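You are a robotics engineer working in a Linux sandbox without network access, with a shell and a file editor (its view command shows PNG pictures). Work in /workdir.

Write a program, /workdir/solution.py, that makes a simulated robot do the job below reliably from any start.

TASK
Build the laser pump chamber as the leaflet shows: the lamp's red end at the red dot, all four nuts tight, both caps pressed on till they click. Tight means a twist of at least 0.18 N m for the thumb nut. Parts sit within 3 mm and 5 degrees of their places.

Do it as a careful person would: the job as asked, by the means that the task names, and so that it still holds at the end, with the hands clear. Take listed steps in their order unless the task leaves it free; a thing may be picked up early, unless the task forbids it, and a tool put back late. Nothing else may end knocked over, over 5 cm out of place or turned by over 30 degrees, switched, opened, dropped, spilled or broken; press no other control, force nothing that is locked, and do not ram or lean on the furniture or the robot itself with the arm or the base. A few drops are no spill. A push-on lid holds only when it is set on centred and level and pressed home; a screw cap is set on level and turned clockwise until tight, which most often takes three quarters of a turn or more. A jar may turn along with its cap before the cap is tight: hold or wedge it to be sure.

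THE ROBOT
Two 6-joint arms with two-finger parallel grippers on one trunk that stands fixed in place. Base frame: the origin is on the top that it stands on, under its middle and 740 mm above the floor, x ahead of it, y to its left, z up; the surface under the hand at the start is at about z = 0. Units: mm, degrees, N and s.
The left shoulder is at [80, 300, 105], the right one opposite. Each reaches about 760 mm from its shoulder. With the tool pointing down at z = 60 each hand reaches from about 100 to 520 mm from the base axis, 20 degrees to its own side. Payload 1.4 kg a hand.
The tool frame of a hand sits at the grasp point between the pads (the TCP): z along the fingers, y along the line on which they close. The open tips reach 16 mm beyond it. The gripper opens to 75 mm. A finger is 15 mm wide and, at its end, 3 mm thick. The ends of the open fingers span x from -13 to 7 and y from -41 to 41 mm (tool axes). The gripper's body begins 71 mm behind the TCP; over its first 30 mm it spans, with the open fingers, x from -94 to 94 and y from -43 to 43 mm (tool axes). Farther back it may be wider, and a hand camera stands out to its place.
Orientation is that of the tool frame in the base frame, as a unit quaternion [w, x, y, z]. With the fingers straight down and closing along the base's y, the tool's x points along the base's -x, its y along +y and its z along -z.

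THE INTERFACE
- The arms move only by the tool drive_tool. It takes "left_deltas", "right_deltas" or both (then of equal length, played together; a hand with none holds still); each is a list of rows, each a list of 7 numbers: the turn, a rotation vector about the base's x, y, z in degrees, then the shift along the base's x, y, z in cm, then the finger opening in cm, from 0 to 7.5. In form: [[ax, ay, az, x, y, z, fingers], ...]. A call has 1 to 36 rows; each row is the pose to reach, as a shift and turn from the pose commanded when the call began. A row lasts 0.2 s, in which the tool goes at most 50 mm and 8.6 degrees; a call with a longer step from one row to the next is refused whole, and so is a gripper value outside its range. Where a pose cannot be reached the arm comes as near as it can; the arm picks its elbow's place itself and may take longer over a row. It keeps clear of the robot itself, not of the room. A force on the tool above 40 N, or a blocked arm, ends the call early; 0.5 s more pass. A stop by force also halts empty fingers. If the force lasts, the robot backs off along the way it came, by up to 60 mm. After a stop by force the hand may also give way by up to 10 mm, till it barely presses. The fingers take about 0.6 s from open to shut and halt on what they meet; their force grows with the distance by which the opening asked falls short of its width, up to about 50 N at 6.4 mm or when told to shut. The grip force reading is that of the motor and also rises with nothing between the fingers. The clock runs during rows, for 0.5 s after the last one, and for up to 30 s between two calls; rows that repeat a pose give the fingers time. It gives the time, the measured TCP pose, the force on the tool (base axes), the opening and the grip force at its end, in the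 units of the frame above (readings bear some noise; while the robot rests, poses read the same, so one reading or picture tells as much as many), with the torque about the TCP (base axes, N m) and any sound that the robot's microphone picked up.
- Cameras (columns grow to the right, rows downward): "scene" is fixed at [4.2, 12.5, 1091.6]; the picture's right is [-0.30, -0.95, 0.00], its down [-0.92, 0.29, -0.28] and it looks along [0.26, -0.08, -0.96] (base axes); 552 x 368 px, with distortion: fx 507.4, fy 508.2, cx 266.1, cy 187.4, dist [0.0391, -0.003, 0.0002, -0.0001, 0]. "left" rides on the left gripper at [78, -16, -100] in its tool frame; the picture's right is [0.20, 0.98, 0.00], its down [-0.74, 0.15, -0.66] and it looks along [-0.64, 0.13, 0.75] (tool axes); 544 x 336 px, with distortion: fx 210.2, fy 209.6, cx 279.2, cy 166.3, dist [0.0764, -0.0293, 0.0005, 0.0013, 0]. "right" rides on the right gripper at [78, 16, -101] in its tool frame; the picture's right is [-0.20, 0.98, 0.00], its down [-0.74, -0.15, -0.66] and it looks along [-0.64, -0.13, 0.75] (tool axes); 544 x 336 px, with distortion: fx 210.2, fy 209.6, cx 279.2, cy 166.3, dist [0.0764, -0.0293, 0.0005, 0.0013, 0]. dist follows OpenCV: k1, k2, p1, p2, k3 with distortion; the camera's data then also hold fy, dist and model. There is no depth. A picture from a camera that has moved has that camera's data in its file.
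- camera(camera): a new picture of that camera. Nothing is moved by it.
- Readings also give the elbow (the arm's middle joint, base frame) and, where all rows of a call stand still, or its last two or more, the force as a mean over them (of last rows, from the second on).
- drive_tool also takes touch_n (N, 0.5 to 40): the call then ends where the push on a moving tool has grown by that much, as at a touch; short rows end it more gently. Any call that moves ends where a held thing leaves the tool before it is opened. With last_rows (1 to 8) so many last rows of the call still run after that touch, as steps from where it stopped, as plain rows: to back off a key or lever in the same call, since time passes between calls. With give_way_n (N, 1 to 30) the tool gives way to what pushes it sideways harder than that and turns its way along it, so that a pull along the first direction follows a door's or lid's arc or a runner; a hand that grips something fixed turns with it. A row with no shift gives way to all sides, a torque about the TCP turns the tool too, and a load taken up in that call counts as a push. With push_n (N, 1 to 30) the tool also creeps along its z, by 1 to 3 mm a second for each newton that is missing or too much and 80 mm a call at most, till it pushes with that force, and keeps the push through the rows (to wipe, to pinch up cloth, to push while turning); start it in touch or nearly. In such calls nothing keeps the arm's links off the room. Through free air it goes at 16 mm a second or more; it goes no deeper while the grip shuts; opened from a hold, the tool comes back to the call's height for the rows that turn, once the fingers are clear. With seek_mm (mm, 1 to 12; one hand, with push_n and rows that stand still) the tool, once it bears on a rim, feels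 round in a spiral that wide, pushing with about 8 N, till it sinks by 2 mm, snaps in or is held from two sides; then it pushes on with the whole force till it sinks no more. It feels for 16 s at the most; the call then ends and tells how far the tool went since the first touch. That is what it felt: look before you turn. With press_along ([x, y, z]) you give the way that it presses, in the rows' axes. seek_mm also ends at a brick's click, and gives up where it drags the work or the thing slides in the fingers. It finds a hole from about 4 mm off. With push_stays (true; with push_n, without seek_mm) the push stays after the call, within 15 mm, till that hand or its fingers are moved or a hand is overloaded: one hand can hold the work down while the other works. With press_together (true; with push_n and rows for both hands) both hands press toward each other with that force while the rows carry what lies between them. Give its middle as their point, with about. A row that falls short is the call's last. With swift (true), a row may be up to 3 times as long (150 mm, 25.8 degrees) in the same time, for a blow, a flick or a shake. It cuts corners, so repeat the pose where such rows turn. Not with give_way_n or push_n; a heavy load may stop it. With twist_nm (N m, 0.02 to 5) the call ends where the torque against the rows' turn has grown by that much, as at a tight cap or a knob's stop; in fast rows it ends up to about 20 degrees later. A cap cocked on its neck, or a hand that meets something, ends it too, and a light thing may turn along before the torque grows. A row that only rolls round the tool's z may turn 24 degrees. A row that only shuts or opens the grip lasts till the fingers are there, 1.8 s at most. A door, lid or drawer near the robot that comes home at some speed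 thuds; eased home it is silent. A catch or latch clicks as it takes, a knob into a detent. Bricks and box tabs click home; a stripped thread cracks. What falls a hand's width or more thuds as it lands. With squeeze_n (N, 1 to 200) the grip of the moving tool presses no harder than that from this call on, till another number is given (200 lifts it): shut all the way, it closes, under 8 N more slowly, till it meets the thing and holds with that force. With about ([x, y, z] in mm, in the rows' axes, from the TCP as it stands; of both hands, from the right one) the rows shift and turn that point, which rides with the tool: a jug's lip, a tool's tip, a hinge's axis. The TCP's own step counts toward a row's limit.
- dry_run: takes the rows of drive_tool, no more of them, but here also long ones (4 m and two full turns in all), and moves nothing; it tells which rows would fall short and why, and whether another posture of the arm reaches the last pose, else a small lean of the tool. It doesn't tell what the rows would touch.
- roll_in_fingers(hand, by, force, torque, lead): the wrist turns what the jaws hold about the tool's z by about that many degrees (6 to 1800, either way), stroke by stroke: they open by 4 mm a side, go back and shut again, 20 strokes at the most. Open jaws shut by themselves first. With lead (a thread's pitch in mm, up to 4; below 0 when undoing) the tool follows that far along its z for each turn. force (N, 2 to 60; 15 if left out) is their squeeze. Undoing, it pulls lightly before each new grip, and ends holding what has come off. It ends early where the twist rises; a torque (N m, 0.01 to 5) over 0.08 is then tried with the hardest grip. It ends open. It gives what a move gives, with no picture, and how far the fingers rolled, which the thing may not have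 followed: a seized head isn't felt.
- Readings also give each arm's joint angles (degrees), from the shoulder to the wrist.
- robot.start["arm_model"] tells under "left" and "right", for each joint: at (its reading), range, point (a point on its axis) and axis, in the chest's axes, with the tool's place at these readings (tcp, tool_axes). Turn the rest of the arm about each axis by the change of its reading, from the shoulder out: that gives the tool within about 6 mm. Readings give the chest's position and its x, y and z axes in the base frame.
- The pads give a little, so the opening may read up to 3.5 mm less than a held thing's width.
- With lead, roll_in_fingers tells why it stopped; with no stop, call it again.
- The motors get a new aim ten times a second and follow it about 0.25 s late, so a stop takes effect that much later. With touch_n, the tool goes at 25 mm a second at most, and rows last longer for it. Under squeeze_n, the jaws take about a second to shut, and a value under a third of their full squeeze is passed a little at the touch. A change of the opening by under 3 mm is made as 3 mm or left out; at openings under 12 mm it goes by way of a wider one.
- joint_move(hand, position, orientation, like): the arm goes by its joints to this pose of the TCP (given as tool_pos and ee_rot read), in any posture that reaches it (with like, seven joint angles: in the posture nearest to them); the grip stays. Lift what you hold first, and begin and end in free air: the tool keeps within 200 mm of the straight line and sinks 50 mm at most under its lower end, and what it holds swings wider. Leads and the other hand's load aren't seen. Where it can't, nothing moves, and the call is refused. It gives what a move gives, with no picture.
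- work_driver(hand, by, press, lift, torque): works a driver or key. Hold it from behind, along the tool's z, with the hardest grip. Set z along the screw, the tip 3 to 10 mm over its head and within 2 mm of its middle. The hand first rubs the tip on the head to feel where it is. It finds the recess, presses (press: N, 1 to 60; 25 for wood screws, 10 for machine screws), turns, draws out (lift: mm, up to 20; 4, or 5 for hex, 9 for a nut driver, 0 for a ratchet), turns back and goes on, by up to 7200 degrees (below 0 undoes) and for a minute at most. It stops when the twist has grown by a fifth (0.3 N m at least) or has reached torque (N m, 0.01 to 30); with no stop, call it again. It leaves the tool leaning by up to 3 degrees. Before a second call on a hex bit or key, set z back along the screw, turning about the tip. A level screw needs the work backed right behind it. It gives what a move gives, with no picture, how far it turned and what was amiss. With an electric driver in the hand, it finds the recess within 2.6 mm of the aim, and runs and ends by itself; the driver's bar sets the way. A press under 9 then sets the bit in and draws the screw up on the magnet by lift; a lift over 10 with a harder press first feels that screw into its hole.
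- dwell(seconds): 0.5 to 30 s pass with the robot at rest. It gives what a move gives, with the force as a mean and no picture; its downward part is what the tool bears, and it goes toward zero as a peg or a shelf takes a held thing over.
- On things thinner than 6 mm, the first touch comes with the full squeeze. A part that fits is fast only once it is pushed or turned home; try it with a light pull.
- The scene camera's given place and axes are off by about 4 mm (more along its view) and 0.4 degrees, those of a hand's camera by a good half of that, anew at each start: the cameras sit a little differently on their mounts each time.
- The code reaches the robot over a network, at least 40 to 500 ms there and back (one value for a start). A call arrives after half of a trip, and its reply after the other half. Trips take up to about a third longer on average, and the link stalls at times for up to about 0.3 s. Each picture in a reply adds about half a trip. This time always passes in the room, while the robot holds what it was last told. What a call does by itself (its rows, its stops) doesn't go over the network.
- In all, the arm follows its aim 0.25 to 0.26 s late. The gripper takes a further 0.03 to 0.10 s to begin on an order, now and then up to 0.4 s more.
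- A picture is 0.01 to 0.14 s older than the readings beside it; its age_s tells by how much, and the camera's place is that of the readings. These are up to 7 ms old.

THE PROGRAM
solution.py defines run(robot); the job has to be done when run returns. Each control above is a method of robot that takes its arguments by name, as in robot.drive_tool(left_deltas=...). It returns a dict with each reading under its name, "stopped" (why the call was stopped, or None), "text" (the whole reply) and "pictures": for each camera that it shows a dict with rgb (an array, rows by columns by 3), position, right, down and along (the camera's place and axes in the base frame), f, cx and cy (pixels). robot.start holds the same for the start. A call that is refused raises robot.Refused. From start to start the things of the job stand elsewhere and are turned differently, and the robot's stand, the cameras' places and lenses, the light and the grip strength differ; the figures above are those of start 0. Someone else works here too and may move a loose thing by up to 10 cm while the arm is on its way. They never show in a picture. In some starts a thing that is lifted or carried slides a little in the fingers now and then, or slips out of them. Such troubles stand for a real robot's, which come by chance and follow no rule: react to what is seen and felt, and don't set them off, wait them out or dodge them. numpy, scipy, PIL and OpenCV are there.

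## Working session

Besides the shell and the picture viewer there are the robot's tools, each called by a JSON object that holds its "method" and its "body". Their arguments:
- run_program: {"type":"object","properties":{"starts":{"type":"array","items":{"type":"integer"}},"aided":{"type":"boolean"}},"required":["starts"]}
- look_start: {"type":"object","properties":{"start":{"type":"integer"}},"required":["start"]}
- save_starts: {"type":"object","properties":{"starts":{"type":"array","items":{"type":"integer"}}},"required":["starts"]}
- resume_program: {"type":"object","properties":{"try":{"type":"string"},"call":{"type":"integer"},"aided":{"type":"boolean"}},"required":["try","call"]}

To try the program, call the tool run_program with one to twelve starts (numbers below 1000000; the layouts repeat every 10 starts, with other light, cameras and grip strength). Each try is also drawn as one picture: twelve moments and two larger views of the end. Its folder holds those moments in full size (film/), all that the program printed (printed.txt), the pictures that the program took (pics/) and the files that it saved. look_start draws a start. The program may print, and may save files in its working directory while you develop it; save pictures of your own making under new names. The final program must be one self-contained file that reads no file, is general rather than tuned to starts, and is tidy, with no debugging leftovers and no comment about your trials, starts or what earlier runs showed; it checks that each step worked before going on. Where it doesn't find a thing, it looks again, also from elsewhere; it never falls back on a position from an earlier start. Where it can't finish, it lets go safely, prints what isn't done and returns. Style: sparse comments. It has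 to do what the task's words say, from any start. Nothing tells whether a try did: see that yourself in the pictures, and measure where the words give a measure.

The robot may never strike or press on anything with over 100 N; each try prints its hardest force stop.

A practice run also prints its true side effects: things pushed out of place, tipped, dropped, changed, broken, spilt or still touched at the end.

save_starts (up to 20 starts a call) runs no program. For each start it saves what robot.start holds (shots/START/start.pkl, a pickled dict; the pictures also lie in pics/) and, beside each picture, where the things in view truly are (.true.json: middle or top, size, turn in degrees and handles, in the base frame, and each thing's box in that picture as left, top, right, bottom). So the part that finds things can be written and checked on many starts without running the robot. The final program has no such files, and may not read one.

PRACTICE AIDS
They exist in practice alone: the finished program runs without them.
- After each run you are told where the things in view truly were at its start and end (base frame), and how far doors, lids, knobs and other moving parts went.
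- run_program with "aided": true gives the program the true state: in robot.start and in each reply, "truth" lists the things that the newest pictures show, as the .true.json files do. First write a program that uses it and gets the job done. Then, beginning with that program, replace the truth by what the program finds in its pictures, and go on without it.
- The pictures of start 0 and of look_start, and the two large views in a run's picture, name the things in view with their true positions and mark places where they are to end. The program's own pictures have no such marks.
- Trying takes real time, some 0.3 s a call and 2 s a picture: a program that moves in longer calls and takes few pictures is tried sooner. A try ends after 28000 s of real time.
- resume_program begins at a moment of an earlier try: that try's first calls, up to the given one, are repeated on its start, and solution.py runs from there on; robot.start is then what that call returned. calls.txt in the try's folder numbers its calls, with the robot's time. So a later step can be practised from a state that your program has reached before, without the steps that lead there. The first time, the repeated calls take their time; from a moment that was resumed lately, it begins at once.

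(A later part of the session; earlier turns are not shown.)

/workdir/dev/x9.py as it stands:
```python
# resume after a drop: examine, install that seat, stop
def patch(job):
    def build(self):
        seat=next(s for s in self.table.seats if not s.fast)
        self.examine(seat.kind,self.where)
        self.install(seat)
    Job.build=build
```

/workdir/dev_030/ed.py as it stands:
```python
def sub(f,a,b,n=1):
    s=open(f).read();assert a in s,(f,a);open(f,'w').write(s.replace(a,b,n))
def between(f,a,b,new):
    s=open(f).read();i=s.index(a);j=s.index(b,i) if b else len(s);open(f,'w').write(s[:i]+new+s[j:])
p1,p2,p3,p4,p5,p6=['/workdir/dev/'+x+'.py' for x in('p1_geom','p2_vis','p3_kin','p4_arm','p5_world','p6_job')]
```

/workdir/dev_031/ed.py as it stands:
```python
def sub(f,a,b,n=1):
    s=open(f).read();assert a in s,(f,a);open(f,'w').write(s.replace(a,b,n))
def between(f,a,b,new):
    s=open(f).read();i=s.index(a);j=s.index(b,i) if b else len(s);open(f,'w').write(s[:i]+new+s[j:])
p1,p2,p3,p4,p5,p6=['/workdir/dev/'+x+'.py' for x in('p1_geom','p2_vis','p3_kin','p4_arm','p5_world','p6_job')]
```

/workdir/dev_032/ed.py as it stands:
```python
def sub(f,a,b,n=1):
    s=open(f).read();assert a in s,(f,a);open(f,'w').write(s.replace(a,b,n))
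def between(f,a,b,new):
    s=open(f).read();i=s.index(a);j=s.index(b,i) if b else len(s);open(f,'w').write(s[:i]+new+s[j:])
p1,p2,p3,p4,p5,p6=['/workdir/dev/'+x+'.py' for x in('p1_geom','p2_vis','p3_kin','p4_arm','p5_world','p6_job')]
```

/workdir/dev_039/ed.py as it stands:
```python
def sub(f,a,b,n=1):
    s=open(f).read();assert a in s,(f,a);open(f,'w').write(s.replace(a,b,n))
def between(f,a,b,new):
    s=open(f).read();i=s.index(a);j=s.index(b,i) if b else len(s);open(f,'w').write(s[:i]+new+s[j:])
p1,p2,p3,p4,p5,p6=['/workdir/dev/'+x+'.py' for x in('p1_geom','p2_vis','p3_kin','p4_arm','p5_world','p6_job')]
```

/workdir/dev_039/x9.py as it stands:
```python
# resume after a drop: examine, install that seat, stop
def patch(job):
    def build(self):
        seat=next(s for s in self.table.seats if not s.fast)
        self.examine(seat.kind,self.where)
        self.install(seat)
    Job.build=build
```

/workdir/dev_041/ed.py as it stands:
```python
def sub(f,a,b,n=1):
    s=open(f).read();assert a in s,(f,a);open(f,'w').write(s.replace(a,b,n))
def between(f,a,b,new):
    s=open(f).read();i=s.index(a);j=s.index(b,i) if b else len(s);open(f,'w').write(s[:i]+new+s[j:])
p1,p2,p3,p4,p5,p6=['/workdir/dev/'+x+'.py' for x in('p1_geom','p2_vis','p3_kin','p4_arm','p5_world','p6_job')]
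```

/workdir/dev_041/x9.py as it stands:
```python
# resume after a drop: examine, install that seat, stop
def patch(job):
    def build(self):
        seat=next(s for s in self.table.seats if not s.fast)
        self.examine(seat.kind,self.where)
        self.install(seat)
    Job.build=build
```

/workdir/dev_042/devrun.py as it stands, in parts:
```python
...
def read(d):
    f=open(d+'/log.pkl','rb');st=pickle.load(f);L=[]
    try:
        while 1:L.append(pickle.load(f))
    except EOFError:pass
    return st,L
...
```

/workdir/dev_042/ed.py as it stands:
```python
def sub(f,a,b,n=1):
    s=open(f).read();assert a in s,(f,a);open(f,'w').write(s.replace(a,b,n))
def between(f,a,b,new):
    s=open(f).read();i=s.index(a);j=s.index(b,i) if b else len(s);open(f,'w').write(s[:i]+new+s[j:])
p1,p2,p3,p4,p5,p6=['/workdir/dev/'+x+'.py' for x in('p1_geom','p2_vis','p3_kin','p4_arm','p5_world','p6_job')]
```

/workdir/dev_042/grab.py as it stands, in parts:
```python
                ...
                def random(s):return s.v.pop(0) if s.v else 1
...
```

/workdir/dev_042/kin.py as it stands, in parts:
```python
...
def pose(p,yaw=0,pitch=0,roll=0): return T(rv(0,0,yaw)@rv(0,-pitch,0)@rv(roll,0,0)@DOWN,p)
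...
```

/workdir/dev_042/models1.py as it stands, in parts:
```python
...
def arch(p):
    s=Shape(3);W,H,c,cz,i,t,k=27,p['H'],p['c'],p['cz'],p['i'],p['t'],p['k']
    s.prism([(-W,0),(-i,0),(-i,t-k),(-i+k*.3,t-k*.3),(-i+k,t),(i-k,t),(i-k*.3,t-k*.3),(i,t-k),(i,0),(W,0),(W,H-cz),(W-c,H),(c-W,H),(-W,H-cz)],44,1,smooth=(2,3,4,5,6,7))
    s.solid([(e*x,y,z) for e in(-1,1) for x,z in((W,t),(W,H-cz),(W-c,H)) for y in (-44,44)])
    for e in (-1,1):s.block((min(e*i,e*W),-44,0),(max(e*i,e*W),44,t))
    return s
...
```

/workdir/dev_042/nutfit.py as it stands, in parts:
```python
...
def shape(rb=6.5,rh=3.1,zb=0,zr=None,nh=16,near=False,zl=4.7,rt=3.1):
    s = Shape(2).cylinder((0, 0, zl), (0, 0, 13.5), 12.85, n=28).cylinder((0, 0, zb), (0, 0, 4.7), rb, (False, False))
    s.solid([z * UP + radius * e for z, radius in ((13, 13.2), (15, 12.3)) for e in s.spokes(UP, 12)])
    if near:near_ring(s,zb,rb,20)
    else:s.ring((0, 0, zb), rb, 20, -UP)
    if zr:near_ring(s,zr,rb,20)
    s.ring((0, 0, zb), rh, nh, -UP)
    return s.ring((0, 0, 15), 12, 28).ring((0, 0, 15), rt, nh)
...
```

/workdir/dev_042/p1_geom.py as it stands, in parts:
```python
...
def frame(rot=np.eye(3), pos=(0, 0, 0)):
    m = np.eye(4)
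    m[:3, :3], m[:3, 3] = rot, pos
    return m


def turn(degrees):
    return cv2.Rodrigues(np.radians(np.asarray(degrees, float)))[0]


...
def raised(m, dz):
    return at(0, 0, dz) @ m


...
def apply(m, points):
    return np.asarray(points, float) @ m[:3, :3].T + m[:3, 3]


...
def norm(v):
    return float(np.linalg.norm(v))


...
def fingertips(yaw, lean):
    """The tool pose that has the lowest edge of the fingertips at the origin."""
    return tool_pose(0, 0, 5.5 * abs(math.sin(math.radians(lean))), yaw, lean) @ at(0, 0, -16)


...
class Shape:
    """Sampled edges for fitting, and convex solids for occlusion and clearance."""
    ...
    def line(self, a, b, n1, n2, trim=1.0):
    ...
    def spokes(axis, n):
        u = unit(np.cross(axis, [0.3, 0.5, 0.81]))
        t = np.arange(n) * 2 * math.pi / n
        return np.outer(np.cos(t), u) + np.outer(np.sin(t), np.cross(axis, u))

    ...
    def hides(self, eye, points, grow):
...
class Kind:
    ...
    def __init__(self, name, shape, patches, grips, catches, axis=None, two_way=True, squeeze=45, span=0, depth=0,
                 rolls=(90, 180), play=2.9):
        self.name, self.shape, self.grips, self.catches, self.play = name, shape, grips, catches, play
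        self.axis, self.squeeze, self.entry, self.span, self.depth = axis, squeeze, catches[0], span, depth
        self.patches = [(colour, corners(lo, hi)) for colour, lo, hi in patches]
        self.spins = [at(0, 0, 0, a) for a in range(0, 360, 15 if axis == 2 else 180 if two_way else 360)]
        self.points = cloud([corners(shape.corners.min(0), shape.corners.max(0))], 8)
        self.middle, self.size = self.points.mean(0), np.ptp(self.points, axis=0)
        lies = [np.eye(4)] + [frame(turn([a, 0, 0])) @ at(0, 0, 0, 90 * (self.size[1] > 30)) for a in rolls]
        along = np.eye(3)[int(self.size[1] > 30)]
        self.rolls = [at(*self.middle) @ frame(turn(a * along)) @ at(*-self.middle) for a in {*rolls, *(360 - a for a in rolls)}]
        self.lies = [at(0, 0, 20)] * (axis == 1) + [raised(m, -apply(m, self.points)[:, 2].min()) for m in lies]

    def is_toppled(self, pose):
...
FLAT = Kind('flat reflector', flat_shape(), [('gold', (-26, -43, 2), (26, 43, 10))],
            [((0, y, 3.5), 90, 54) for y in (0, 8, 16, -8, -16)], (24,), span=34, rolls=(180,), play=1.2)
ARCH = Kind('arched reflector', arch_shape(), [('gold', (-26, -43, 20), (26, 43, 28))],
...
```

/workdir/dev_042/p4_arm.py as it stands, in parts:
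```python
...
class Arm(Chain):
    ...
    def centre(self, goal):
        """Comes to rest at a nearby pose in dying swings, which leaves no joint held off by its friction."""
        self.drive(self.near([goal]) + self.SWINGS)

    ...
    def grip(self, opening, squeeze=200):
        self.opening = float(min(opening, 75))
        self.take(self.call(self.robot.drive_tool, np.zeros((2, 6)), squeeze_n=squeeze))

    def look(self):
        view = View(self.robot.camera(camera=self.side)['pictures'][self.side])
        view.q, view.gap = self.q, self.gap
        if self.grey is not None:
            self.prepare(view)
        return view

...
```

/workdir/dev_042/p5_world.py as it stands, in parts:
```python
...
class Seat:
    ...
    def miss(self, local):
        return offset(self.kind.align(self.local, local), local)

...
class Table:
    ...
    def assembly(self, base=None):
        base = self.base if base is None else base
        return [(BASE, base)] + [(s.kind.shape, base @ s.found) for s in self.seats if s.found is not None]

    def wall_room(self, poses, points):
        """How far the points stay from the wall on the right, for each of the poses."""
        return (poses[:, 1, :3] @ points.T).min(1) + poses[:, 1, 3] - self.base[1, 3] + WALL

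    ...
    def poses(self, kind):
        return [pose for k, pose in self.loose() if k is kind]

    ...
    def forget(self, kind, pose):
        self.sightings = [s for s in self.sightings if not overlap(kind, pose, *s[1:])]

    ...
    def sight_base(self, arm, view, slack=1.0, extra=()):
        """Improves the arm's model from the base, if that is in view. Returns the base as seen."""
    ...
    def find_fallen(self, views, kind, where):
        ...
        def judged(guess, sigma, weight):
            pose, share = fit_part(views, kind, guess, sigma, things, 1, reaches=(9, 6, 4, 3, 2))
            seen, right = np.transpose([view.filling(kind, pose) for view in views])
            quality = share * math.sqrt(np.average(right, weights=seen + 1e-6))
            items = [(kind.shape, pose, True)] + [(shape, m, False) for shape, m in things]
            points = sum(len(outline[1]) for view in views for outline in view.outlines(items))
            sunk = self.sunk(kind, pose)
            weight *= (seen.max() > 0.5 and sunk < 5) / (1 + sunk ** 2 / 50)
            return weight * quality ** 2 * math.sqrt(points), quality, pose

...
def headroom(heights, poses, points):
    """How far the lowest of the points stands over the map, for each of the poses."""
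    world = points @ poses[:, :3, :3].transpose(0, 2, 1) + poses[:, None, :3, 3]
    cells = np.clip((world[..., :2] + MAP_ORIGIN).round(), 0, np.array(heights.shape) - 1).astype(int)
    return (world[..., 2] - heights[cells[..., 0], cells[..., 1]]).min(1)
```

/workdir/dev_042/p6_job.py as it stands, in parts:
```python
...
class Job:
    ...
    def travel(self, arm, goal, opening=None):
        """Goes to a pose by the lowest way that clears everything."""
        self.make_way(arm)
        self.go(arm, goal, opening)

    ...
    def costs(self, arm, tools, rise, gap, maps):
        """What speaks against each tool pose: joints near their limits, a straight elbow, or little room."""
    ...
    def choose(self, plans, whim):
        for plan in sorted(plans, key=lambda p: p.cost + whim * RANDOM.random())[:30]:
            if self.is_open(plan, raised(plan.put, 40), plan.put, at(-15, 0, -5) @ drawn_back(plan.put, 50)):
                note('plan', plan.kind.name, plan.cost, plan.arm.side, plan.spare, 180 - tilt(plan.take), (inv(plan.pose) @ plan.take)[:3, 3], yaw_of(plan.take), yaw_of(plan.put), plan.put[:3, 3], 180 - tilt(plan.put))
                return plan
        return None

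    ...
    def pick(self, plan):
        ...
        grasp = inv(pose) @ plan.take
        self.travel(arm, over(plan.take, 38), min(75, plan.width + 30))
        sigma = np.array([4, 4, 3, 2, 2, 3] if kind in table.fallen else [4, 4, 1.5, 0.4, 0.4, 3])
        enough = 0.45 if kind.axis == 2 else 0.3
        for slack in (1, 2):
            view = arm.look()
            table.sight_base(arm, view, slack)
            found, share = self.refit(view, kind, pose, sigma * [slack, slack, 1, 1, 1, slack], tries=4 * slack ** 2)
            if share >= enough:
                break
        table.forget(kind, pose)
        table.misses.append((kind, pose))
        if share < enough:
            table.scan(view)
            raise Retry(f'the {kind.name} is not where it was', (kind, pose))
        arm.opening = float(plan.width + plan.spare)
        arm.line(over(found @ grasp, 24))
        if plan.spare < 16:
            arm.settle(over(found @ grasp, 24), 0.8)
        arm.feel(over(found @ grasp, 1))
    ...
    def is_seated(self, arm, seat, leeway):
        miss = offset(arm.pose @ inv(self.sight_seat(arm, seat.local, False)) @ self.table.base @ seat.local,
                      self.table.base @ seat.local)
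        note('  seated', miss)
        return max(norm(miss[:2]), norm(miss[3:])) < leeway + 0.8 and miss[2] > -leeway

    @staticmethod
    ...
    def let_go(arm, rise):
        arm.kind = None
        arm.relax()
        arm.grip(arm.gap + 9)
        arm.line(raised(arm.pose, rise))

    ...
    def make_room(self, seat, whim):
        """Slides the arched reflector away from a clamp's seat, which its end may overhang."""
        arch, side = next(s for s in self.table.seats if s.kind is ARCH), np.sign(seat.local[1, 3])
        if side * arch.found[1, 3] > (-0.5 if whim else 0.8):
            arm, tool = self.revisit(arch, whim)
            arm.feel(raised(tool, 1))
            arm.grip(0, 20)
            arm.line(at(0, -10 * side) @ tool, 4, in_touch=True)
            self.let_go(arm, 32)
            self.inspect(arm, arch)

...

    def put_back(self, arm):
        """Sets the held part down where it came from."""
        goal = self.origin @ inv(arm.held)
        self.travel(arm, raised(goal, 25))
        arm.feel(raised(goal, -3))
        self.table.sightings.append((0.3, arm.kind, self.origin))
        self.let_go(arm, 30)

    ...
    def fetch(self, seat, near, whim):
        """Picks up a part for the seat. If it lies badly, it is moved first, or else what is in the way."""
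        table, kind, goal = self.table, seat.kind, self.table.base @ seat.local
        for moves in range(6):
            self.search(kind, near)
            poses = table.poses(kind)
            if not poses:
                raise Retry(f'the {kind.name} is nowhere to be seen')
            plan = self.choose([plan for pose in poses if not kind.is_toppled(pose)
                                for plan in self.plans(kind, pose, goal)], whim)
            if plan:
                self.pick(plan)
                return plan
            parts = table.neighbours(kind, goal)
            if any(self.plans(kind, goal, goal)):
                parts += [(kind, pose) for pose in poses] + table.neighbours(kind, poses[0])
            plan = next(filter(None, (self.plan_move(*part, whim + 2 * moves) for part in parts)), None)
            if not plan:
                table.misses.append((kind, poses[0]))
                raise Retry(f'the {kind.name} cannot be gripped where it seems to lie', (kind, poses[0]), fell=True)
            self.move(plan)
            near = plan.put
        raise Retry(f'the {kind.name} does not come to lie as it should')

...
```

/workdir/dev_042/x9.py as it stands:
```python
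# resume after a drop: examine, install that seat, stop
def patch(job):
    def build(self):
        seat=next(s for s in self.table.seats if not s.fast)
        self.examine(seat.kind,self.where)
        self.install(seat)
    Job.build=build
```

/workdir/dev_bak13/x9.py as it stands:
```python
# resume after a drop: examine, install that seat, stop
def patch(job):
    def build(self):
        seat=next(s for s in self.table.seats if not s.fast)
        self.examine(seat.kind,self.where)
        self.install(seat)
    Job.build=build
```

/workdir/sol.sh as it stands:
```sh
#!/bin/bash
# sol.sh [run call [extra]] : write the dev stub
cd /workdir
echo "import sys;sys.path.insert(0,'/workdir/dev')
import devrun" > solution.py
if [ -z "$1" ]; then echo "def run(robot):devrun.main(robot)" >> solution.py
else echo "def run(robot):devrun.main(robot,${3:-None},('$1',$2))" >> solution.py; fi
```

```bash
cd /workdir && rm -rf dev_bak14 && cp -r dev dev_bak14 && cat > /tmp/e1.py <<'E'
exec(open('/workdir/dev/ed.py').read())
sub(p1,"[((0, y, 3.5), 90, 54) for y in (0, 8, 16, -8, -16)]","[((0, y, 5), 90, 54) for y in (0, 8, 16, -8, -16)]")
sub(p1,"""        self.rolls = [at(*self.middle) @ frame(turn(a * along)) @ at(*-self.middle) for a in {*rolls, *(360 - a for a in rolls)}]
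""","""        self.rolls = [at(*self.middle) @ frame(turn(a * along)) @ at(*-self.middle)
                      for a in {*rolls, *(360 - a for a in rolls)}]
""")
sub(p6,"""        return max(norm(miss[:2]), norm(miss[3:])) < leeway + 0.8 and miss[2] > -leeway
""","""        centred = abs(miss[0]) < seat.kind.play + 1.2
        return centred and max(norm(miss[:2]), norm(miss[3:])) < leeway + 0.8 and miss[2] > -leeway
""")
sub(p6,"""        if side * arch.found[1, 3] > (-0.5 if whim else 0.8):
""","""        pose = self.table.base @ arch.found
        if side * arch.found[1, 3] > (-0.5 if whim else 0.8) and any(self.plans(ARCH, pose, pose)):
""")
sub(p5,"""(seen.max() > 0.5 and sunk < 5)""","""(seen.max() > 0.5 and sunk < 5 and pose[0, 3] > 100)""")
sub(p5,"""    def wall_room(self""","""    def hides(self, view, kind, pose):
        \"\"\"Whether the assembly stands between the camera and most of a part.\"\"\"
        eye, points = view.pose[:3, 3], apply(pose, kind.points)
        hidden = [shape.hides(apply(inv(m), eye), apply(inv(m), points), 0) for shape, m in self.assembly()]
        return np.any(hidden, 0).mean() > 0.65

    def wall_room(self""")
sub(p6,"""            if share >= enough:
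                break
        table.forget(kind, pose)
""","""            if share < enough and table.hides(view, kind, pose):
                found, share = pose, 1
            if share >= enough:
                break
        table.forget(kind, pose)
""")
sub(p6,"""    def put_back(self, arm):""","""    def drag(self, kind, pose, whim):
        \"\"\"Pulls a part that cannot be gripped towards free room, under the shut fingertips.\"\"\"
        maps, body = self.maps((kind, pose)), apply(pose, kind.points)
        ways = np.array([[at(*reach * way) for reach in (8, 18, 30)] for way in Shape.spokes(UP, 16)])
        crowding = sum(headroom(heights, ways[:, :, None].reshape(-1, 4, 4), body + 6 * UP) < 0 for heights in maps)
        way = ways[(crowding.reshape(16, 3) @ [3, 2, 1] + whim * RANDOM.random(16)).argmin(), -1]
        top = at(*body.mean(0)[:2], body[:, 2].max())
        tools = np.array([top @ fingertips(yaw, lean) for yaw in range(0, 360, 15) for lean in (0, 12, 25)])
        plans = [Plan(cost, arm, kind, pose, 0, 0, tool, way @ tool) for arm in self.arms for cost, tool in
                 zip(self.costs(arm, tools, 30, 0, maps) + self.costs(arm, way @ tools, 30, 0, maps), tools)]
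        plan = self.choose([plan for plan in plans if np.isfinite(plan.cost)], whim)
        if plan:
            arm = plan.arm
            self.travel(arm, raised(plan.take, 30), 20)
            self.table.sight_base(arm, arm.look())
            arm.grip(0, 30)
            arm.centre(raised(plan.take, 12))
            arm.line(raised(plan.take, -10), 5)
            arm.line(way @ raised(plan.put, -10), 6, in_touch=True)
            self.let_go(arm, 35)

    def put_back(self, arm):""")
sub(p6,"""            if not plan:
                table.misses.append((kind, poses[0]))
""","""            if not plan:
                if whim > 3:
                    self.drag(kind, poses[0], whim)
                table.misses.append((kind, poses[0]))
""")
E
python3 /tmp/e1.py && grep -nE "PRINT|DROP|  lies| plan " runs/042_start138/notes.txt | cut -c1-150 | head -20; ls runs/042_start138/*.pkl runs/042_start143/*.pkl runs/042_start145/*.pkl
```

```text
6:#41 plan saddle 2.84 right 16 0.09 [0.0 -0.0 23.0] -12.51 -1.07 [336.9 -53.1 43.2] 0.00
22:#66 plan saddle 4.30 left 16 0.14 [0.0 0.0 23.0] -20.32 -1.07 [338.9 54.9 43.2] 0.00
27:#77 DROP saddle 0.86 [333.0 39.5 93.6]
28:#78 PRINT Trouble with the left saddle: test drop.
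35:#91   lies [332.3 -41.3 32.1] 90.43 Terr[4.2 0.6 0.0]y-78t90
36:#91 PRINT Trouble with the left saddle: the saddle cannot be gripped where it seems to lie.
40:#99   lies [332.3 -41.4 31.6] 90.56 Terr[4.2 0.6 -0.5]y-78t90
41:#99 PRINT Trouble with the left saddle: the saddle cannot be gripped where it seems to lie.
45:#106   lies [332.4 -41.5 32.1] 90.54 Terr[4.4 0.5 0.0]y-78t90
46:#106 PRINT Trouble with the left saddle: the saddle cannot be gripped where it seems to lie.
50:#112   lies [332.6 -41.3 32.6] 90.60 Terr[4.5 0.6 0.5]y-78t90
51:#112 PRINT Trouble with the left saddle: the saddle cannot be gripped where it seems to lie.
55:#118   lies [332.3 -41.5 31.9] 90.69 Terr[4.3 0.5 -0.2]y-78t90
56:#118 PRINT Trouble with the left saddle: the saddle cannot be gripped where it seems to lie.
60:#125   lies [332.6 -41.4 32.4] 90.13 Terr[4.5 0.5 0.4]y-78t90
61:#125 PRINT Trouble with the left saddle: the saddle cannot be gripped where it seems to lie.
66:#133   lies [332.9 -41.3 31.5] 89.98 Terr[4.8 0.6 -0.5]y-78t90
67:#133 PRINT Trouble with the left saddle: the saddle cannot be gripped where it seems to lie.
71:#140   lies [332.3 -41.4 31.9] 90.70 Terr[4.2 0.6 -0.2]y-78t90
72:#140 PRINT Trouble with the left saddle: the saddle cannot be gripped where it seems to lie.
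runs/042_start138/log.pkl
runs/042_start138/state_40.pkl
runs/042_start138/state_64.pkl
runs/042_start143/log.pkl
runs/042_start143/state_112.pkl
runs/042_start143/state_159.pkl
runs/042_start143/state_193.pkl
runs/042_start143/state_217.pkl
runs/042_start143/state_267.pkl
runs/042_start143/state_341.pkl
runs/042_start143/state_40.pkl
runs/042_start143/state_603.pkl
runs/042_start143/state_626.pkl
runs/042_start143/state_728.pkl
runs/042_start143/state_813.pkl
runs/042_start143/state_88.pkl
runs/042_start145/log.pkl
runs/042_start145/state_167.pkl
runs/042_start145/state_283.pkl
runs/042_start145/state_40.pkl
runs/042_start145/state_467.pkl
runs/042_start145/state_522.pkl
runs/042_start145/state_567.pkl
runs/042_start145/state_643.pkl
runs/042_start145/state_690.pkl
```

```bash
cd /workdir && cat dev/grab3.py dev/mkstate.py dev/x10.py; grep -nE "PRINT|DROP|  lies| plan " runs/042_start143/notes.txt | tail -32 | head -14 | cut -c1-150; grep -nE "PRINT|DROP|  lies| plan " runs/042_start145/notes.txt | awk -F'#' '$2+0>690' | head -14 | cut -c1-150
```

```text
# grab3.py RUNDIR call call ... : saves these find_fallen cases (with the pose handed to examine)
exec(open('/workdir/dev/sv.py').read())
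import os,re
d=sys.argv[1];want=[int(a) for a in sys.argv[2:]]
devrun.load(d+'/extra.py' if os.path.exists(d+'/extra.py') else None);G=devrun.G
states=sorted(int(f.split('_')[-1][:-4]) for f in glob.glob(d+'/state_*.pkl'))
st,L=devrun.read(d);orig=G['Table'].find_fallen
for s in sorted({max(x for x in states if x<w) for w in want}):
    nxt=min([x for x in states if x>s],default=1e9);mine=[w for w in want if s<w<=nxt]
    R=devrun.Replay(d);R.L=R.L[s:];R.upto=max(mine)+1
    job=devrun.restore(f'{d}/state_{s}.pkl',R)
    def ff(self,views,kind,spot):
        n=devrun.N[0];T=[]
        for c in L[max(0,n-12):n][::-1]:
            if isinstance(c[2],dict):T+=[t for t in c[2].get('truth') or [] if t['name'] and not any(t['name']==u['name'] and np.linalg.norm(np.array(t['centre'])-u['centre'])<3 for u in T)]
        if n in want:devrun.P(open(f'ff/{d[5:8]}_{d.split("start")[1]}_{n}.pkl','wb')).dump((job,views,kind,spot,T));print(d[5:],n,kind.name)
        return orig(self,views,kind,spot)
    G['Table'].find_fallen=ff
    try:job.work()
    except devrun.End:pass
import sys;sys.path.insert(0,'/workdir/dev')
from ffe import *
for f in sys.argv[1:]:
    job,views,kind,spot,T=case(f);r,s,c=f[3:-4].split('_')
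    job.where=spot if spot.ndim==2 else at(*spot,120)@at(*-kind.middle)
    if hasattr(job,'_rs'):del job._rs
    job.robot=R=devrun.Rec.__new__(devrun.Rec)
    for a in job.arms:a.robot=R
    devrun.P(open(f'runs/{r}_start{s}/state_{c}.pkl','wb')).dump(job)
    print(f,[s.name for s in job.table.seats if not s.fast][:1],[a.kind for a in job.arms])
# resume after a drop: right the toppled part, stop
def patch(job):
    def build(self):
        seat=next(s for s in self.table.seats if not s.fast);kind=seat.kind
        self.examine(kind,self.where)
        for i in range(5):
            bad=[p for p in self.table.poses(kind) if kind.is_toppled(p)]
            if not bad:break
            try:self.move(self.plan_move(kind,bad[0],2*i))
            except Retry as e:
                print(e);self.free_hands();self.examine(*e.lost)
    Job.build=build
437:#867   lies [411.9 302.6 -2.3] 0.51 Terr[-2.2 0.6 -2.5]y-17t0
438:#868 plan orange cap 6.14 left 16 20.50 [-5.5 0.0 22.9] 0.00 0.18 [357.4 -108.2 43.1] 20.00
444:#879 DROP orange cap 0.61 [445.9 41.9 57.8]
445:#880 PRINT Trouble with the orange cap: test drop.
452:#895   lies [400.7 22.5 21.4] 179.53 Terr[-0.4 -0.5 -0.4]y-128t180
453:#897 plan orange cap 3.14 left 16 0.47 [0.0 0.0 -2.2] 0.00 30.00 [470.0 300.0 21.0] 64.00
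456:#900 PRINT Trouble with the orange cap: the orange cap is not where it was.
461:#910   lies [401.3 22.5 22.2] 179.99 Terr[0.3 -0.5 0.4]y-128t180
462:#912 plan orange cap 3.69 left 16 0.01 [0.0 0.0 -2.2] 0.00 30.00 [470.0 270.0 21.0] 64.00
466:#916 PRINT Trouble with the orange cap: the orange cap is not where it was.
470:#925   lies [400.5 22.3 21.2] 179.98 Terr[-0.5 -0.7 -0.5]y-128t180
471:#927 plan orange cap 4.22 left 16 0.02 [0.0 0.0 -2.2] 0.00 30.00 [470.0 240.0 21.0] 64.00
474:#930 PRINT Trouble with the orange cap: the orange cap is not where it was.
478:#940   lies [400.5 22.7 21.8] 179.96 Terr[-0.5 -0.4 0.0]y-128t180
360:#691 plan arched reflector 3.68 right 16 0.00 [0.0 0.0 30.0] 89.98 89.98 [333.5 -48.0 60.2] 0.00
365:#703 plan clamp 3.86 right 16 0.64 [0.0 17.0 9.0] -1.13 -0.00 [260.0 -240.0 21.0] 64.00
374:#726   lies [259.5 -230.9 -0.4] 0.33 Terr[-0.6 0.2 -0.4]y-90t0
375:#727 plan clamp 8.89 right 16 20.18 [-44.5 0.0 20.9] 0.46 0.04 [288.2 4.5 65.1] 20.00
380:#737 DROP clamp 0.90 [335.1 -4.9 93.6]
381:#738 PRINT Trouble with the left clamp: test drop.
385:#744   lies [329.6 -30.1 79.1] 179.77 Terr[0.6 -0.2 -0.9]y100t180
386:#744 PRINT Trouble with the left clamp: the arched reflector is out of reach.
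387:#744 PRINT Trouble with the left clamp: the arched reflector is out of reach.
388:#744 PRINT Trouble with the left clamp: the arched reflector is out of reach.
389:#744 PRINT Trouble with the left clamp: the arched reflector is out of reach.
390:#744 PRINT Trouble with the left clamp: the arched reflector is out of reach.
391:#744 PRINT Trouble with the left clamp: the arched reflector is out of reach.
392:#744 PRINT Trouble with the left clamp: the arched reflector is out of reach.
```

```bash
cd /workdir && export OMP_NUM_THREADS=1 && (python3 dev/grab3.py runs/042_start138 91 | tail -1 & python3 dev/grab3.py runs/042_start143 895 | tail -1; wait; python3 dev/grab3.py runs/042_start145 744 | tail -1) && python3 dev/mkstate.py ff/042_138_91.pkl ff/042_143_895.pkl ff/042_145_744.pkl && ./sol.sh 042_start138 91 "'/workdir/dev/x9.py'"
```

```text
Trouble with the left saddle: the saddle cannot be gripped where it seems to lie.
042_start143 895 orange cap
042_start145 744 clamp
ff/042_138_91.pkl ['left saddle'] [None, None]
ff/042_143_895.pkl ['orange cap'] [None, None]
ff/042_145_744.pkl ['left clamp'] [None, None]
```

{"method": "resume_program", "body": {"try": "042_start138", "call": 91, "aided": true}}

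```text
start 138: the program ran to its end; ended at 579 s after 203 calls; force stops 0; side effects: none; picture: runs/044_start138/film.png
truly, at the start (base frame, mm): tube saddle middle [206.0, -105.0, 12.0], turned -109.0 degrees; tube clamp middle [349.0, -267.0, 9.0], turned -113.0 degrees; tube saddle middle [235.0, -182.0, 12.0], turned -101.0 degrees; tube clamp middle [335.0, -345.0, 9.0], turned -122.0 degrees; flat reflector middle [449.0, 198.0, 7.0], turned 28.0 degrees; arched reflector middle [461.0, 327.0, 15.0], turned 5.0 degrees; laser rod middle [339.0, 270.0, 20.0], turned -104.0 degrees; arc lamp middle [292.0, 281.0, 20.0], turned -104.0 degrees; chamber cover middle [471.0, -267.0, 13.0], turned -90.0 degrees; thumb nut middle [496.0, 6.0, 8.0], turned -105.0 degrees; thumb nut middle [437.0, -11.0, 8.0], turned -92.0 degrees; thumb nut middle [468.0, -58.0, 8.0], turned -82.0 degrees; thumb nut middle [353.0, -170.0, 8.0], turned -58.0 degrees; blue port cap middle [434.0, 41.0, 11.0], turned -105.0 degrees; orange port cap middle [442.0, 112.0, 11.0], turned -99.0 degrees; tube rest middle [316.0, 275.0, 10.0], turned -104.0 degrees
truly, at the end (base frame, mm): tube saddle middle [332.0, 54.0, 32.0], turned -90.0 degrees; tube clamp middle [349.0, -267.0, 9.0], turned -113.0 degrees; tube saddle middle [333.0, -54.0, 32.0], turned -90.0 degrees; tube clamp middle [335.0, -345.0, 9.0], turned -122.0 degrees; flat reflector middle [449.0, 198.0, 7.0], turned 28.0 degrees; arched reflector middle [461.0, 327.0, 15.0], turned 5.0 degrees; laser rod middle [339.0, 270.0, 20.0], turned -104.0 degrees; arc lamp middle [292.0, 281.0, 20.0], turned -104.0 degrees; chamber cover middle [471.0, -267.0, 13.0], turned -90.0 degrees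; thumb nut middle [496.0, 6.0, 8.0], turned -105.0 degrees; thumb nut middle [437.0, -11.0, 8.0], turned -92.0 degrees; thumb nut middle [468.0, -58.0, 8.0], turned -82.0 degrees; thumb nut middle [353.0, -170.0, 8.0], turned -58.0 degrees; blue port cap middle [434.0, 41.0, 11.0], turned -105.0 degrees; tube rest middle [316.0, 275.0, 10.0], turned -104.0 degrees; push knob middle [333.0, 550.0, 9.0], turned -90.0 degrees
Trouble with the left saddle: the saddle cannot be gripped where it seems to lie.
Trouble with the left saddle: the saddle cannot be gripped where it seems to lie.
Trouble with the left saddle: the saddle cannot be gripped where it seems to lie.
Trouble with the left saddle: the saddle slipped out of the fingers.
Not done: flat reflector, laser rod, lamp, arched reflector, right clamp, left clamp, cover, far right thumb nut, blue cap, orange cap.
```

```bash
cd /workdir && grep -E "PRINT|DROP|  lies| plan |EVENT|PLACED|set down" runs/044_start138/notes.txt | cut -c1-150 | head -40; ./sol.sh 042_start143 895 "'/workdir/dev/x9.py'"
```

```text
#98   lies [332.3 -41.3 31.7] 90.05 Terr[4.2 0.7 -0.3]y-78t90
#98 PRINT Trouble with the left saddle: the saddle cannot be gripped where it seems to lie.
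#104   lies [332.6 -41.6 32.5] 90.39 Terr[4.5 0.3 0.4]y-78t90
#104 PRINT Trouble with the left saddle: the saddle cannot be gripped where it seems to lie.
#111   lies [332.7 -41.5 31.8] 90.56 Terr[4.6 0.4 -0.3]y-78t90
#112 plan saddle 0.83 right 0 25.00 [6.4 26.0 9.5] 15.00 15.00 [331.5 -1.6 57.7] 25.00
#122 PRINT Trouble with the left saddle: the saddle cannot be gripped where it seems to lie.
#132   lies [335.5 -24.0 32.1] 90.34 Terr[4.3 0.9 0.0]y-103t90
#134 plan saddle 7.31 right 16 0.40 [12.7 17.0 12.0] -8.66 -0.00 [200.0 -90.0 22.2] 64.00
#148   set down [0.1 -1.7 3.4 -1.7 0.4 -0.9] [-0.1 0.4 2.6]
#158   lies [210.1 -86.8 0.4] 0.17 Terr[4.1 3.1 0.4]y-86t0
#160 plan saddle 4.85 left 16 0.17 [-20.0 -0.0 23.0] 2.84 -1.07 [318.9 55.3 43.2] 0.00
#171 EVENT None stopped in row 7 (left hand): the held thing left the tool; the commanded pose is now the  False
#171 PRINT Trouble with the left saddle: the saddle slipped out of the fingers.
#185   lies [182.2 -51.2 10.0] 89.83 Terr[4.2 4.1 1.1]y-109t90
#187 plan saddle 5.68 right 16 0.48 [0.0 17.0 12.0] 160.36 60.00 [260.0 -180.0 22.2] 64.00
#201   set down [-4.8 1.2 1.6 1.3 2.1 -0.8] [-1.0 -1.3 4.3]
#204 EVENT None None True
#211   lies [276.6 -193.7 7.6] 89.51 Terr[1.0 1.3 -1.3]y151t90
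#243 plan saddle 18.15 right 16 24.37 [-6.8 17.8 12.0] 59.94 90.00 [230.0 -60.0 28.4] 66.59
#256   set down [-0.9 -0.6 4.9 -0.7 0.9 0.5] [0.2 0.3 3.8]
#266   lies [242.3 -55.9 0.1] 0.29 Terr[4.3 3.0 0.1]y-179t0
#268 plan saddle 4.15 left 16 0.29 [20.0 0.0 23.0] -90.15 -1.07 [318.9 55.3 43.2] 0.00
#292 PLACED left saddle 0.90 [-0.3 -0.0 -0.4 0.4 -0.3 -0.1] T[332.0 54.0 32.0]y-90t0
#294 PRINT Not done: flat reflector, laser rod, lamp, arched reflector, right clamp, left clamp, cover, far right thumb nut, blue cap, orange cap.
```

{"method": "resume_program", "body": {"try": "042_start143", "call": 895, "aided": true}}

```text
start 143: the program ran to its end; ended at 2101 s after 133 calls; force stops 0; side effects: none; picture: runs/045_start143/film.png
truly, at the start (base frame, mm): tube saddle middle [203.0, -182.0, 12.0], turned -92.0 degrees; tube clamp middle [254.0, -247.0, 9.0], turned -91.0 degrees; tube saddle middle [335.0, -167.0, 12.0], turned -99.0 degrees; tube clamp middle [260.0, -315.0, 9.0], turned -84.0 degrees; flat reflector middle [440.0, 180.0, 7.0], turned 0.0 degrees; arched reflector middle [467.0, 283.0, 15.0], turned 29.0 degrees; laser rod middle [329.0, 296.0, 20.0], turned -74.0 degrees; arc lamp middle [283.0, 283.0, 20.0], turned -74.0 degrees; chamber cover middle [444.0, -307.0, 13.0], turned -104.0 degrees; thumb nut middle [452.0, 48.0, 8.0], turned -88.0 degrees; thumb nut middle [492.0, 3.0, 8.0], turned -103.0 degrees; thumb nut middle [428.0, -85.0, 8.0], turned -79.0 degrees; thumb nut middle [441.0, -150.0, 8.0], turned -81.0 degrees; blue port cap middle [421.0, 112.0, 11.0], turned -103.0 degrees; orange port cap middle [484.0, 122.0, 11.0], turned -94.0 degrees; tube rest middle [307.0, 290.0, 10.0], turned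 -74.0 degrees
truly, at the end (base frame, mm): tube saddle middle [333.0, -54.0, 32.0], turned -90.0 degrees; tube clamp middle [333.0, -54.0, 53.0], turned -90.0 degrees; tube saddle middle [334.0, 55.0, 32.0], turned -90.0 degrees; tube clamp middle [333.0, 55.0, 53.0], turned 90.0 degrees; flat reflector middle [333.0, 0.0, 27.0], turned -90.0 degrees; laser rod middle [346.0, -1.0, 44.0], turned -90.0 degrees; arc lamp middle [320.0, -1.0, 44.0], turned -90.0 degrees; chamber cover middle [332.0, 0.0, 75.0], turned -90.0 degrees; thumb nut middle [468.0, 37.0, 8.0], turned -145.0 degrees; thumb nut middle [492.0, 3.0, 8.0], turned -103.0 degrees; thumb nut middle [428.0, -85.0, 8.0], turned -79.0 degrees; thumb nut middle [369.0, -54.0, 77.0], turned -51.0 degrees; blue port cap middle [363.0, 107.0, 32.0], turned -117.0 degrees; orange port cap middle [363.0, -107.0, 32.0], turned 99.0 degrees; tube rest middle [306.0, 289.0, 10.0], turned -74.0 degrees; push knob middle [333.0, 550.0, 9.0], turned -90.0 degrees
Trouble with the orange cap: the orange cap does not go into its seat.
The pump chamber is built.
```

```bash
cd /workdir && grep -vE "  loose|  colour|fallen" runs/045_start143/notes.txt | cut -c1-150 | sed -n 1,75p; ./sol.sh 042_start145 744 "'/workdir/dev/x9.py'"
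```

```text
#901   lies [401.2 23.4 0.5] 0.03 Terr[0.2 0.4 0.2]y-128t180
#903 plan orange cap 19.19 right 16 5.01 [-1.4 0.0 22.4] -0.00 0.18 [361.5 -108.2 42.6] 5.00
#905 refit orange cap 0.00 1.00 0.00 [0.0 0.0 0.0 0.0 0.0 0.0] Terr[0.2 0.4 0.2]y-128t180
#908 refit orange cap 0.00 1.00 0.00 [0.0 0.0 0.0 0.0 0.0 0.0] Terr[0.2 0.4 0.2]y-128t180
#909 gripped [-0.1 0.5 -1.4 0.1 -0.1 0.1] [-0.4 0.2 -2.5 -0.2 0.3 0.1] 16.80
#911   wide [-0.7 -0.0 -0.3 -0.0 0.4 0.0] 0.27 [-2.0 -0.0 2.0 0.0 5.6 -0.0] 0.47
#911 hold orange cap 0.47 [-2.0 -0.0 2.0 0.0 5.6 -0.0] 16.80 Terr[3.6 -1.4 -4.5]y-128t179
#912 lagging [2.0 -2.7 3.9 0.2 -0.5 0.2] [1.4 1.8 -0.1]
#915   wide [0.2 -0.3 -0.2 -0.0 -0.1 0.0] 0.71 [0.9 -0.2 -0.4 -0.0 4.5 0.0] 0.86
#915 hold orange cap 0.71 [0.2 -0.3 -0.2 -0.0 -0.1 0.0] 16.80 Terr[3.6 -1.6 -3.2]y-127t174
#917   down 14.00 [-0.5 -0.0 -11.3 -0.3 0.3 0.0]
#918   rub 14.00 [0.5 -0.1 -10.2 -0.4 0.5 -0.1]
#920   home [0.1 -0.6 -10.1 -0.6 0.7 -0.2]
#921   AGAIN Terr[3.9 -2.0 -4.3]y-127t174
#925   wide [0.0 -0.1 -0.1 0.0 -1.5 -0.0] 0.79 [0.5 0.0 -1.4 -0.0 -3.3 0.0] 0.88
#925 hold orange cap 0.79 [0.0 -0.1 -0.1 0.0 -1.5 -0.0] 16.80 Terr[2.9 -1.5 -3.0]y-127t174
#927   down 14.00 [-0.9 -1.6 -11.7 -0.1 0.4 -0.1]
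#928   rub 14.00 [-0.7 -0.8 -9.6 -0.3 0.4 0.0]
#929   home [-0.7 -1.0 -9.5 -0.6 0.9 0.1]
#930   AGAIN Terr[3.7 -2.5 -4.4]y-127t175
#934 hold orange cap 0.82 [-0.1 -0.1 -0.2 -0.0 -1.0 0.0] 16.80 Terr[3.8 -2.1 -3.0]y-128t174
#936   down 14.00 [-0.3 -0.4 -11.1 -0.1 0.2 -0.0]
#937   rub 14.00 [-0.5 -0.1 -10.5 -0.3 0.5 -0.0]
#939   home [-0.0 -1.4 -10.2 -0.8 0.6 -0.1]
#940   AGAIN Terr[2.5 -0.7 -4.1]y-128t176
#944 hold orange cap 0.84 [-0.0 -0.0 -0.2 -0.0 -0.4 0.0] 16.80 Terr[3.0 -1.9 -2.9]y-127t174
#946   down 14.00 [-0.1 -1.2 -10.9 -0.2 0.2 -0.1]
#947   rub 14.00 [0.1 -0.5 -10.1 -0.3 0.5 -0.1]
#949   home [-0.1 -1.1 -10.0 -0.6 0.6 -0.1]
#950   AGAIN Terr[3.6 -1.9 -4.2]y-127t177
#952 PRINT Trouble with the orange cap: the orange cap does not go into its seat.
#959 lagging [2.9 -3.7 2.2 0.1 -0.2 -0.4] [1.3 -0.1 -0.2]
#965   lies [445.5 43.0 8.6] 90.42 Terr[0.2 -1.1 -0.5]y-75t90
#967 plan orange cap 4.63 left 6 12.07 [-3.3 20.8 10.8] -73.48 -0.00 [440.0 210.0 22.9] 64.61
#969 base 0.55 [-0.8 -1.2 -2.1 -0.0 0.6 0.1 0.4 -0.0 -0.2]
#969 refit orange cap 0.83 1.00 0.85 [0.1 1.0 1.8 -0.2 0.7 -1.7] Terr[0.2 0.3 1.5]y-75t90
#974 refit orange cap 0.70 1.00 0.77 [0.2 -0.4 0.8 -0.0 0.0 0.0] Terr[0.5 -0.2 2.3]y-75t90
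#976 gripped [0.2 -0.4 -2.6 0.1 -0.1 -0.0] [-0.2 0.1 1.3 -0.1 0.4 0.1] 21.10
#978 hold orange cap 0.68 [0.2 -0.2 0.2 0.1 0.0 -0.1] 21.10 Terr[-1.0 -0.7 2.7]y-77t90
#979 lagging [-1.4 0.2 -5.1 -0.4 0.6 0.1] [0.5 -0.5 0.7]
#982   set down [0.3 0.8 4.4 0.8 0.2 -0.1] [0.5 0.4 2.4]
#992   lies [441.3 197.9 -1.1] 0.12 Terr[-2.7 -0.1 -1.4]y84t0
#993 plan orange cap 6.63 left 16 20.04 [-5.3 1.4 22.9] -15.00 0.18 [357.4 -108.2 43.1] 20.00
#995 refit orange cap 0.77 1.00 0.93 [-0.4 -1.6 -0.3 0.0 -1.9 0.0] Terr[-3.4 -1.7 -1.7]y84t0
#998 refit orange cap 0.60 1.00 0.90 [1.2 1.2 -1.2 0.0 -0.0 0.0] Terr[-2.2 -0.5 -2.8]y84t0
#1001 gripped [-1.5 1.2 -4.2 0.3 0.6 0.0] [0.1 -0.7 0.3 -0.2 -0.0 0.2] 16.80
#1003   wide [-1.5 -0.1 -0.3 -0.0 0.3 0.0] 0.63 [-0.3 -0.1 -1.3 -0.0 5.7 0.0] 0.77
#1003 hold orange cap 0.63 [-1.5 -0.1 -0.3 -0.0 0.3 0.0] 16.80 Terr[-0.5 -0.4 -1.6]y84t0
#1006   wide [-0.3 0.0 0.1 0.0 0.2 -0.0] 0.50 [0.2 0.0 -0.1 0.0 4.7 -0.0] 0.64
#1006 hold orange cap 0.50 [-0.3 0.0 0.1 0.0 0.2 -0.0] 16.80 Terr[0.5 -1.6 -1.1]y99t1
#1008   down 14.00 [-0.2 0.3 -5.4 -0.4 0.0 0.1]
#1009   home [-0.6 0.8 -2.1 0.0 0.2 -0.1]
#1016   on top [-0.6 1.5 -0.2 0.4 0.1 0.0] [-1.1 2.7 1.0]
#1017   press 9 [2.5 0.2 3.2 0.2 -0.6 0.1] [0.5 -0.9 7.6]
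#1018   press 15 [3.5 -0.4 4.9 -0.0 -1.1 0.2] [-0.6 1.5 11.1]
#1019   press 21 [3.8 -0.7 6.4 -0.5 -1.2 0.2] [-0.7 0.5 15.8]
#1020 EVENT snap None False
#1020   press 27 [5.6 -1.1 9.4 -1.1 -1.5 0.2] [1.3 -1.2 23.0]
#1023 refit orange cap 0.59 1.00 0.97 [0.3 0.3 0.5 -0.1 -0.4 0.0] Terr[0.4 -0.9 -0.2]y99t0
#1023 PLACED orange cap 0.59 [0.3 0.3 0.5 -0.1 -0.4 -0.0] T[363.0 -107.0 32.0]y99t0
#1028 PRINT The pump chamber is built.
#1028 cpu 28.53
```

{"method": "resume_program", "body": {"try": "042_start145", "call": 744, "aided": true}}

```text
start 145: the program ran to its end; ended at 1789 s after 94 calls; force stops 0; side effects: none; picture: runs/046_start145/film.png
truly, at the start (base frame, mm): tube saddle middle [187.0, -206.0, 12.0], turned -98.0 degrees; tube clamp middle [242.0, -333.0, 9.0], turned -83.0 degrees; tube saddle middle [314.0, -238.0, 12.0], turned -65.0 degrees; tube clamp middle [318.0, -404.0, 9.0], turned -88.0 degrees; flat reflector middle [436.0, 147.0, 7.0], turned 0.0 degrees; arched reflector middle [517.0, 225.0, 15.0], turned -10.0 degrees; laser rod middle [313.0, 214.0, 20.0], turned -117.0 degrees; arc lamp middle [270.0, 235.0, 20.0], turned -117.0 degrees; chamber cover middle [451.0, -302.0, 13.0], turned -93.0 degrees; thumb nut middle [491.0, -91.0, 8.0], turned -106.0 degrees; thumb nut middle [462.0, -17.0, 8.0], turned -118.0 degrees; thumb nut middle [432.0, -95.0, 8.0], turned -75.0 degrees; thumb nut middle [440.0, -201.0, 8.0], turned -117.0 degrees; blue port cap middle [454.0, 69.0, 11.0], turned -120.0 degrees; orange port cap middle [503.0, 57.0, 11.0], turned -94.0 degrees; tube rest middle [292.0, 224.0, 10.0], turned -117.0 degrees
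truly, at the end (base frame, mm): tube saddle middle [333.0, 5.0, 32.0], turned -90.0 degrees; tube clamp middle [333.0, 4.0, 53.0], turned -90.0 degrees; tube saddle middle [333.0, -104.0, 32.0], turned 90.0 degrees; tube clamp middle [333.0, -105.0, 53.0], turned -90.0 degrees; flat reflector middle [333.0, -50.0, 27.0], turned -90.0 degrees; arched reflector middle [334.0, -51.0, 46.0], turned -90.0 degrees; laser rod middle [346.0, -51.0, 44.0], turned 90.0 degrees; arc lamp middle [320.0, -50.0, 44.0], turned -90.0 degrees; chamber cover middle [451.0, -302.0, 13.0], turned -93.0 degrees; thumb nut middle [491.0, -91.0, 8.0], turned -106.0 degrees; thumb nut middle [462.0, -16.0, 8.0], turned -121.0 degrees; thumb nut middle [432.0, -95.0, 8.0], turned -75.0 degrees; thumb nut middle [440.0, -201.0, 8.0], turned -117.0 degrees; blue port cap middle [591.0, 195.0, 9.0], turned 127.0 degrees; orange port cap middle [518.0, 110.0, 11.0], turned 40.0 degrees; tube rest middle [291.0, 225.0, 10.0], turned -117.0 degrees
Not done: cover, far right thumb nut, blue cap, orange cap.
```

```bash
cd /workdir && cat dev/build.py && python3 dev/build.py && wc -l solution.py && awk 'length>120{print FILENAME": "FNR": "length}' solution.py; grep -nE "note\(|shot\(|checkpoint|truth|fmt\(" solution.py; python3 -c "import solution"
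```

```text
"""concatenate the pieces into solution.py without the dev-only calls"""
import ast,glob,re,sys
DEV={'note','shot','checkpoint'}
src=''.join(open(f).read() for f in sorted(glob.glob('/workdir/dev/p[0-9]_*.py')))
def dev(n):
    if isinstance(n,ast.Expr) and isinstance(n.value,ast.Call) and getattr(n.value.func,'id',None) in DEV:return True
    return isinstance(n,(ast.If,ast.For)) and not n.orelse and all(dev(b) for b in n.body)
drop=set()
for n in ast.walk(ast.parse(src)):
    if isinstance(n,ast.stmt) and dev(n):drop|=set(range(n.lineno,n.end_lineno+1))
out=''.join(l for i,l in enumerate(src.splitlines(True),1) if i not in drop)
ast.parse(out)
assert not re.search(r'\b(note|shot|checkpoint|truth)\(',out)
open(sys.argv[1] if len(sys.argv)>1 else '/workdir/solution.py','w').write(out)
print(len(out.splitlines()),'lines; longest',max(map(len,out.splitlines())))
1873 lines; longest 125
1873 solution.py
solution.py: 434: 124
solution.py: 461: 121
solution.py: 702: 124
solution.py: 954: 125
solution.py: 1143: 123
solution.py: 1173: 121
solution.py: 1408: 121
```

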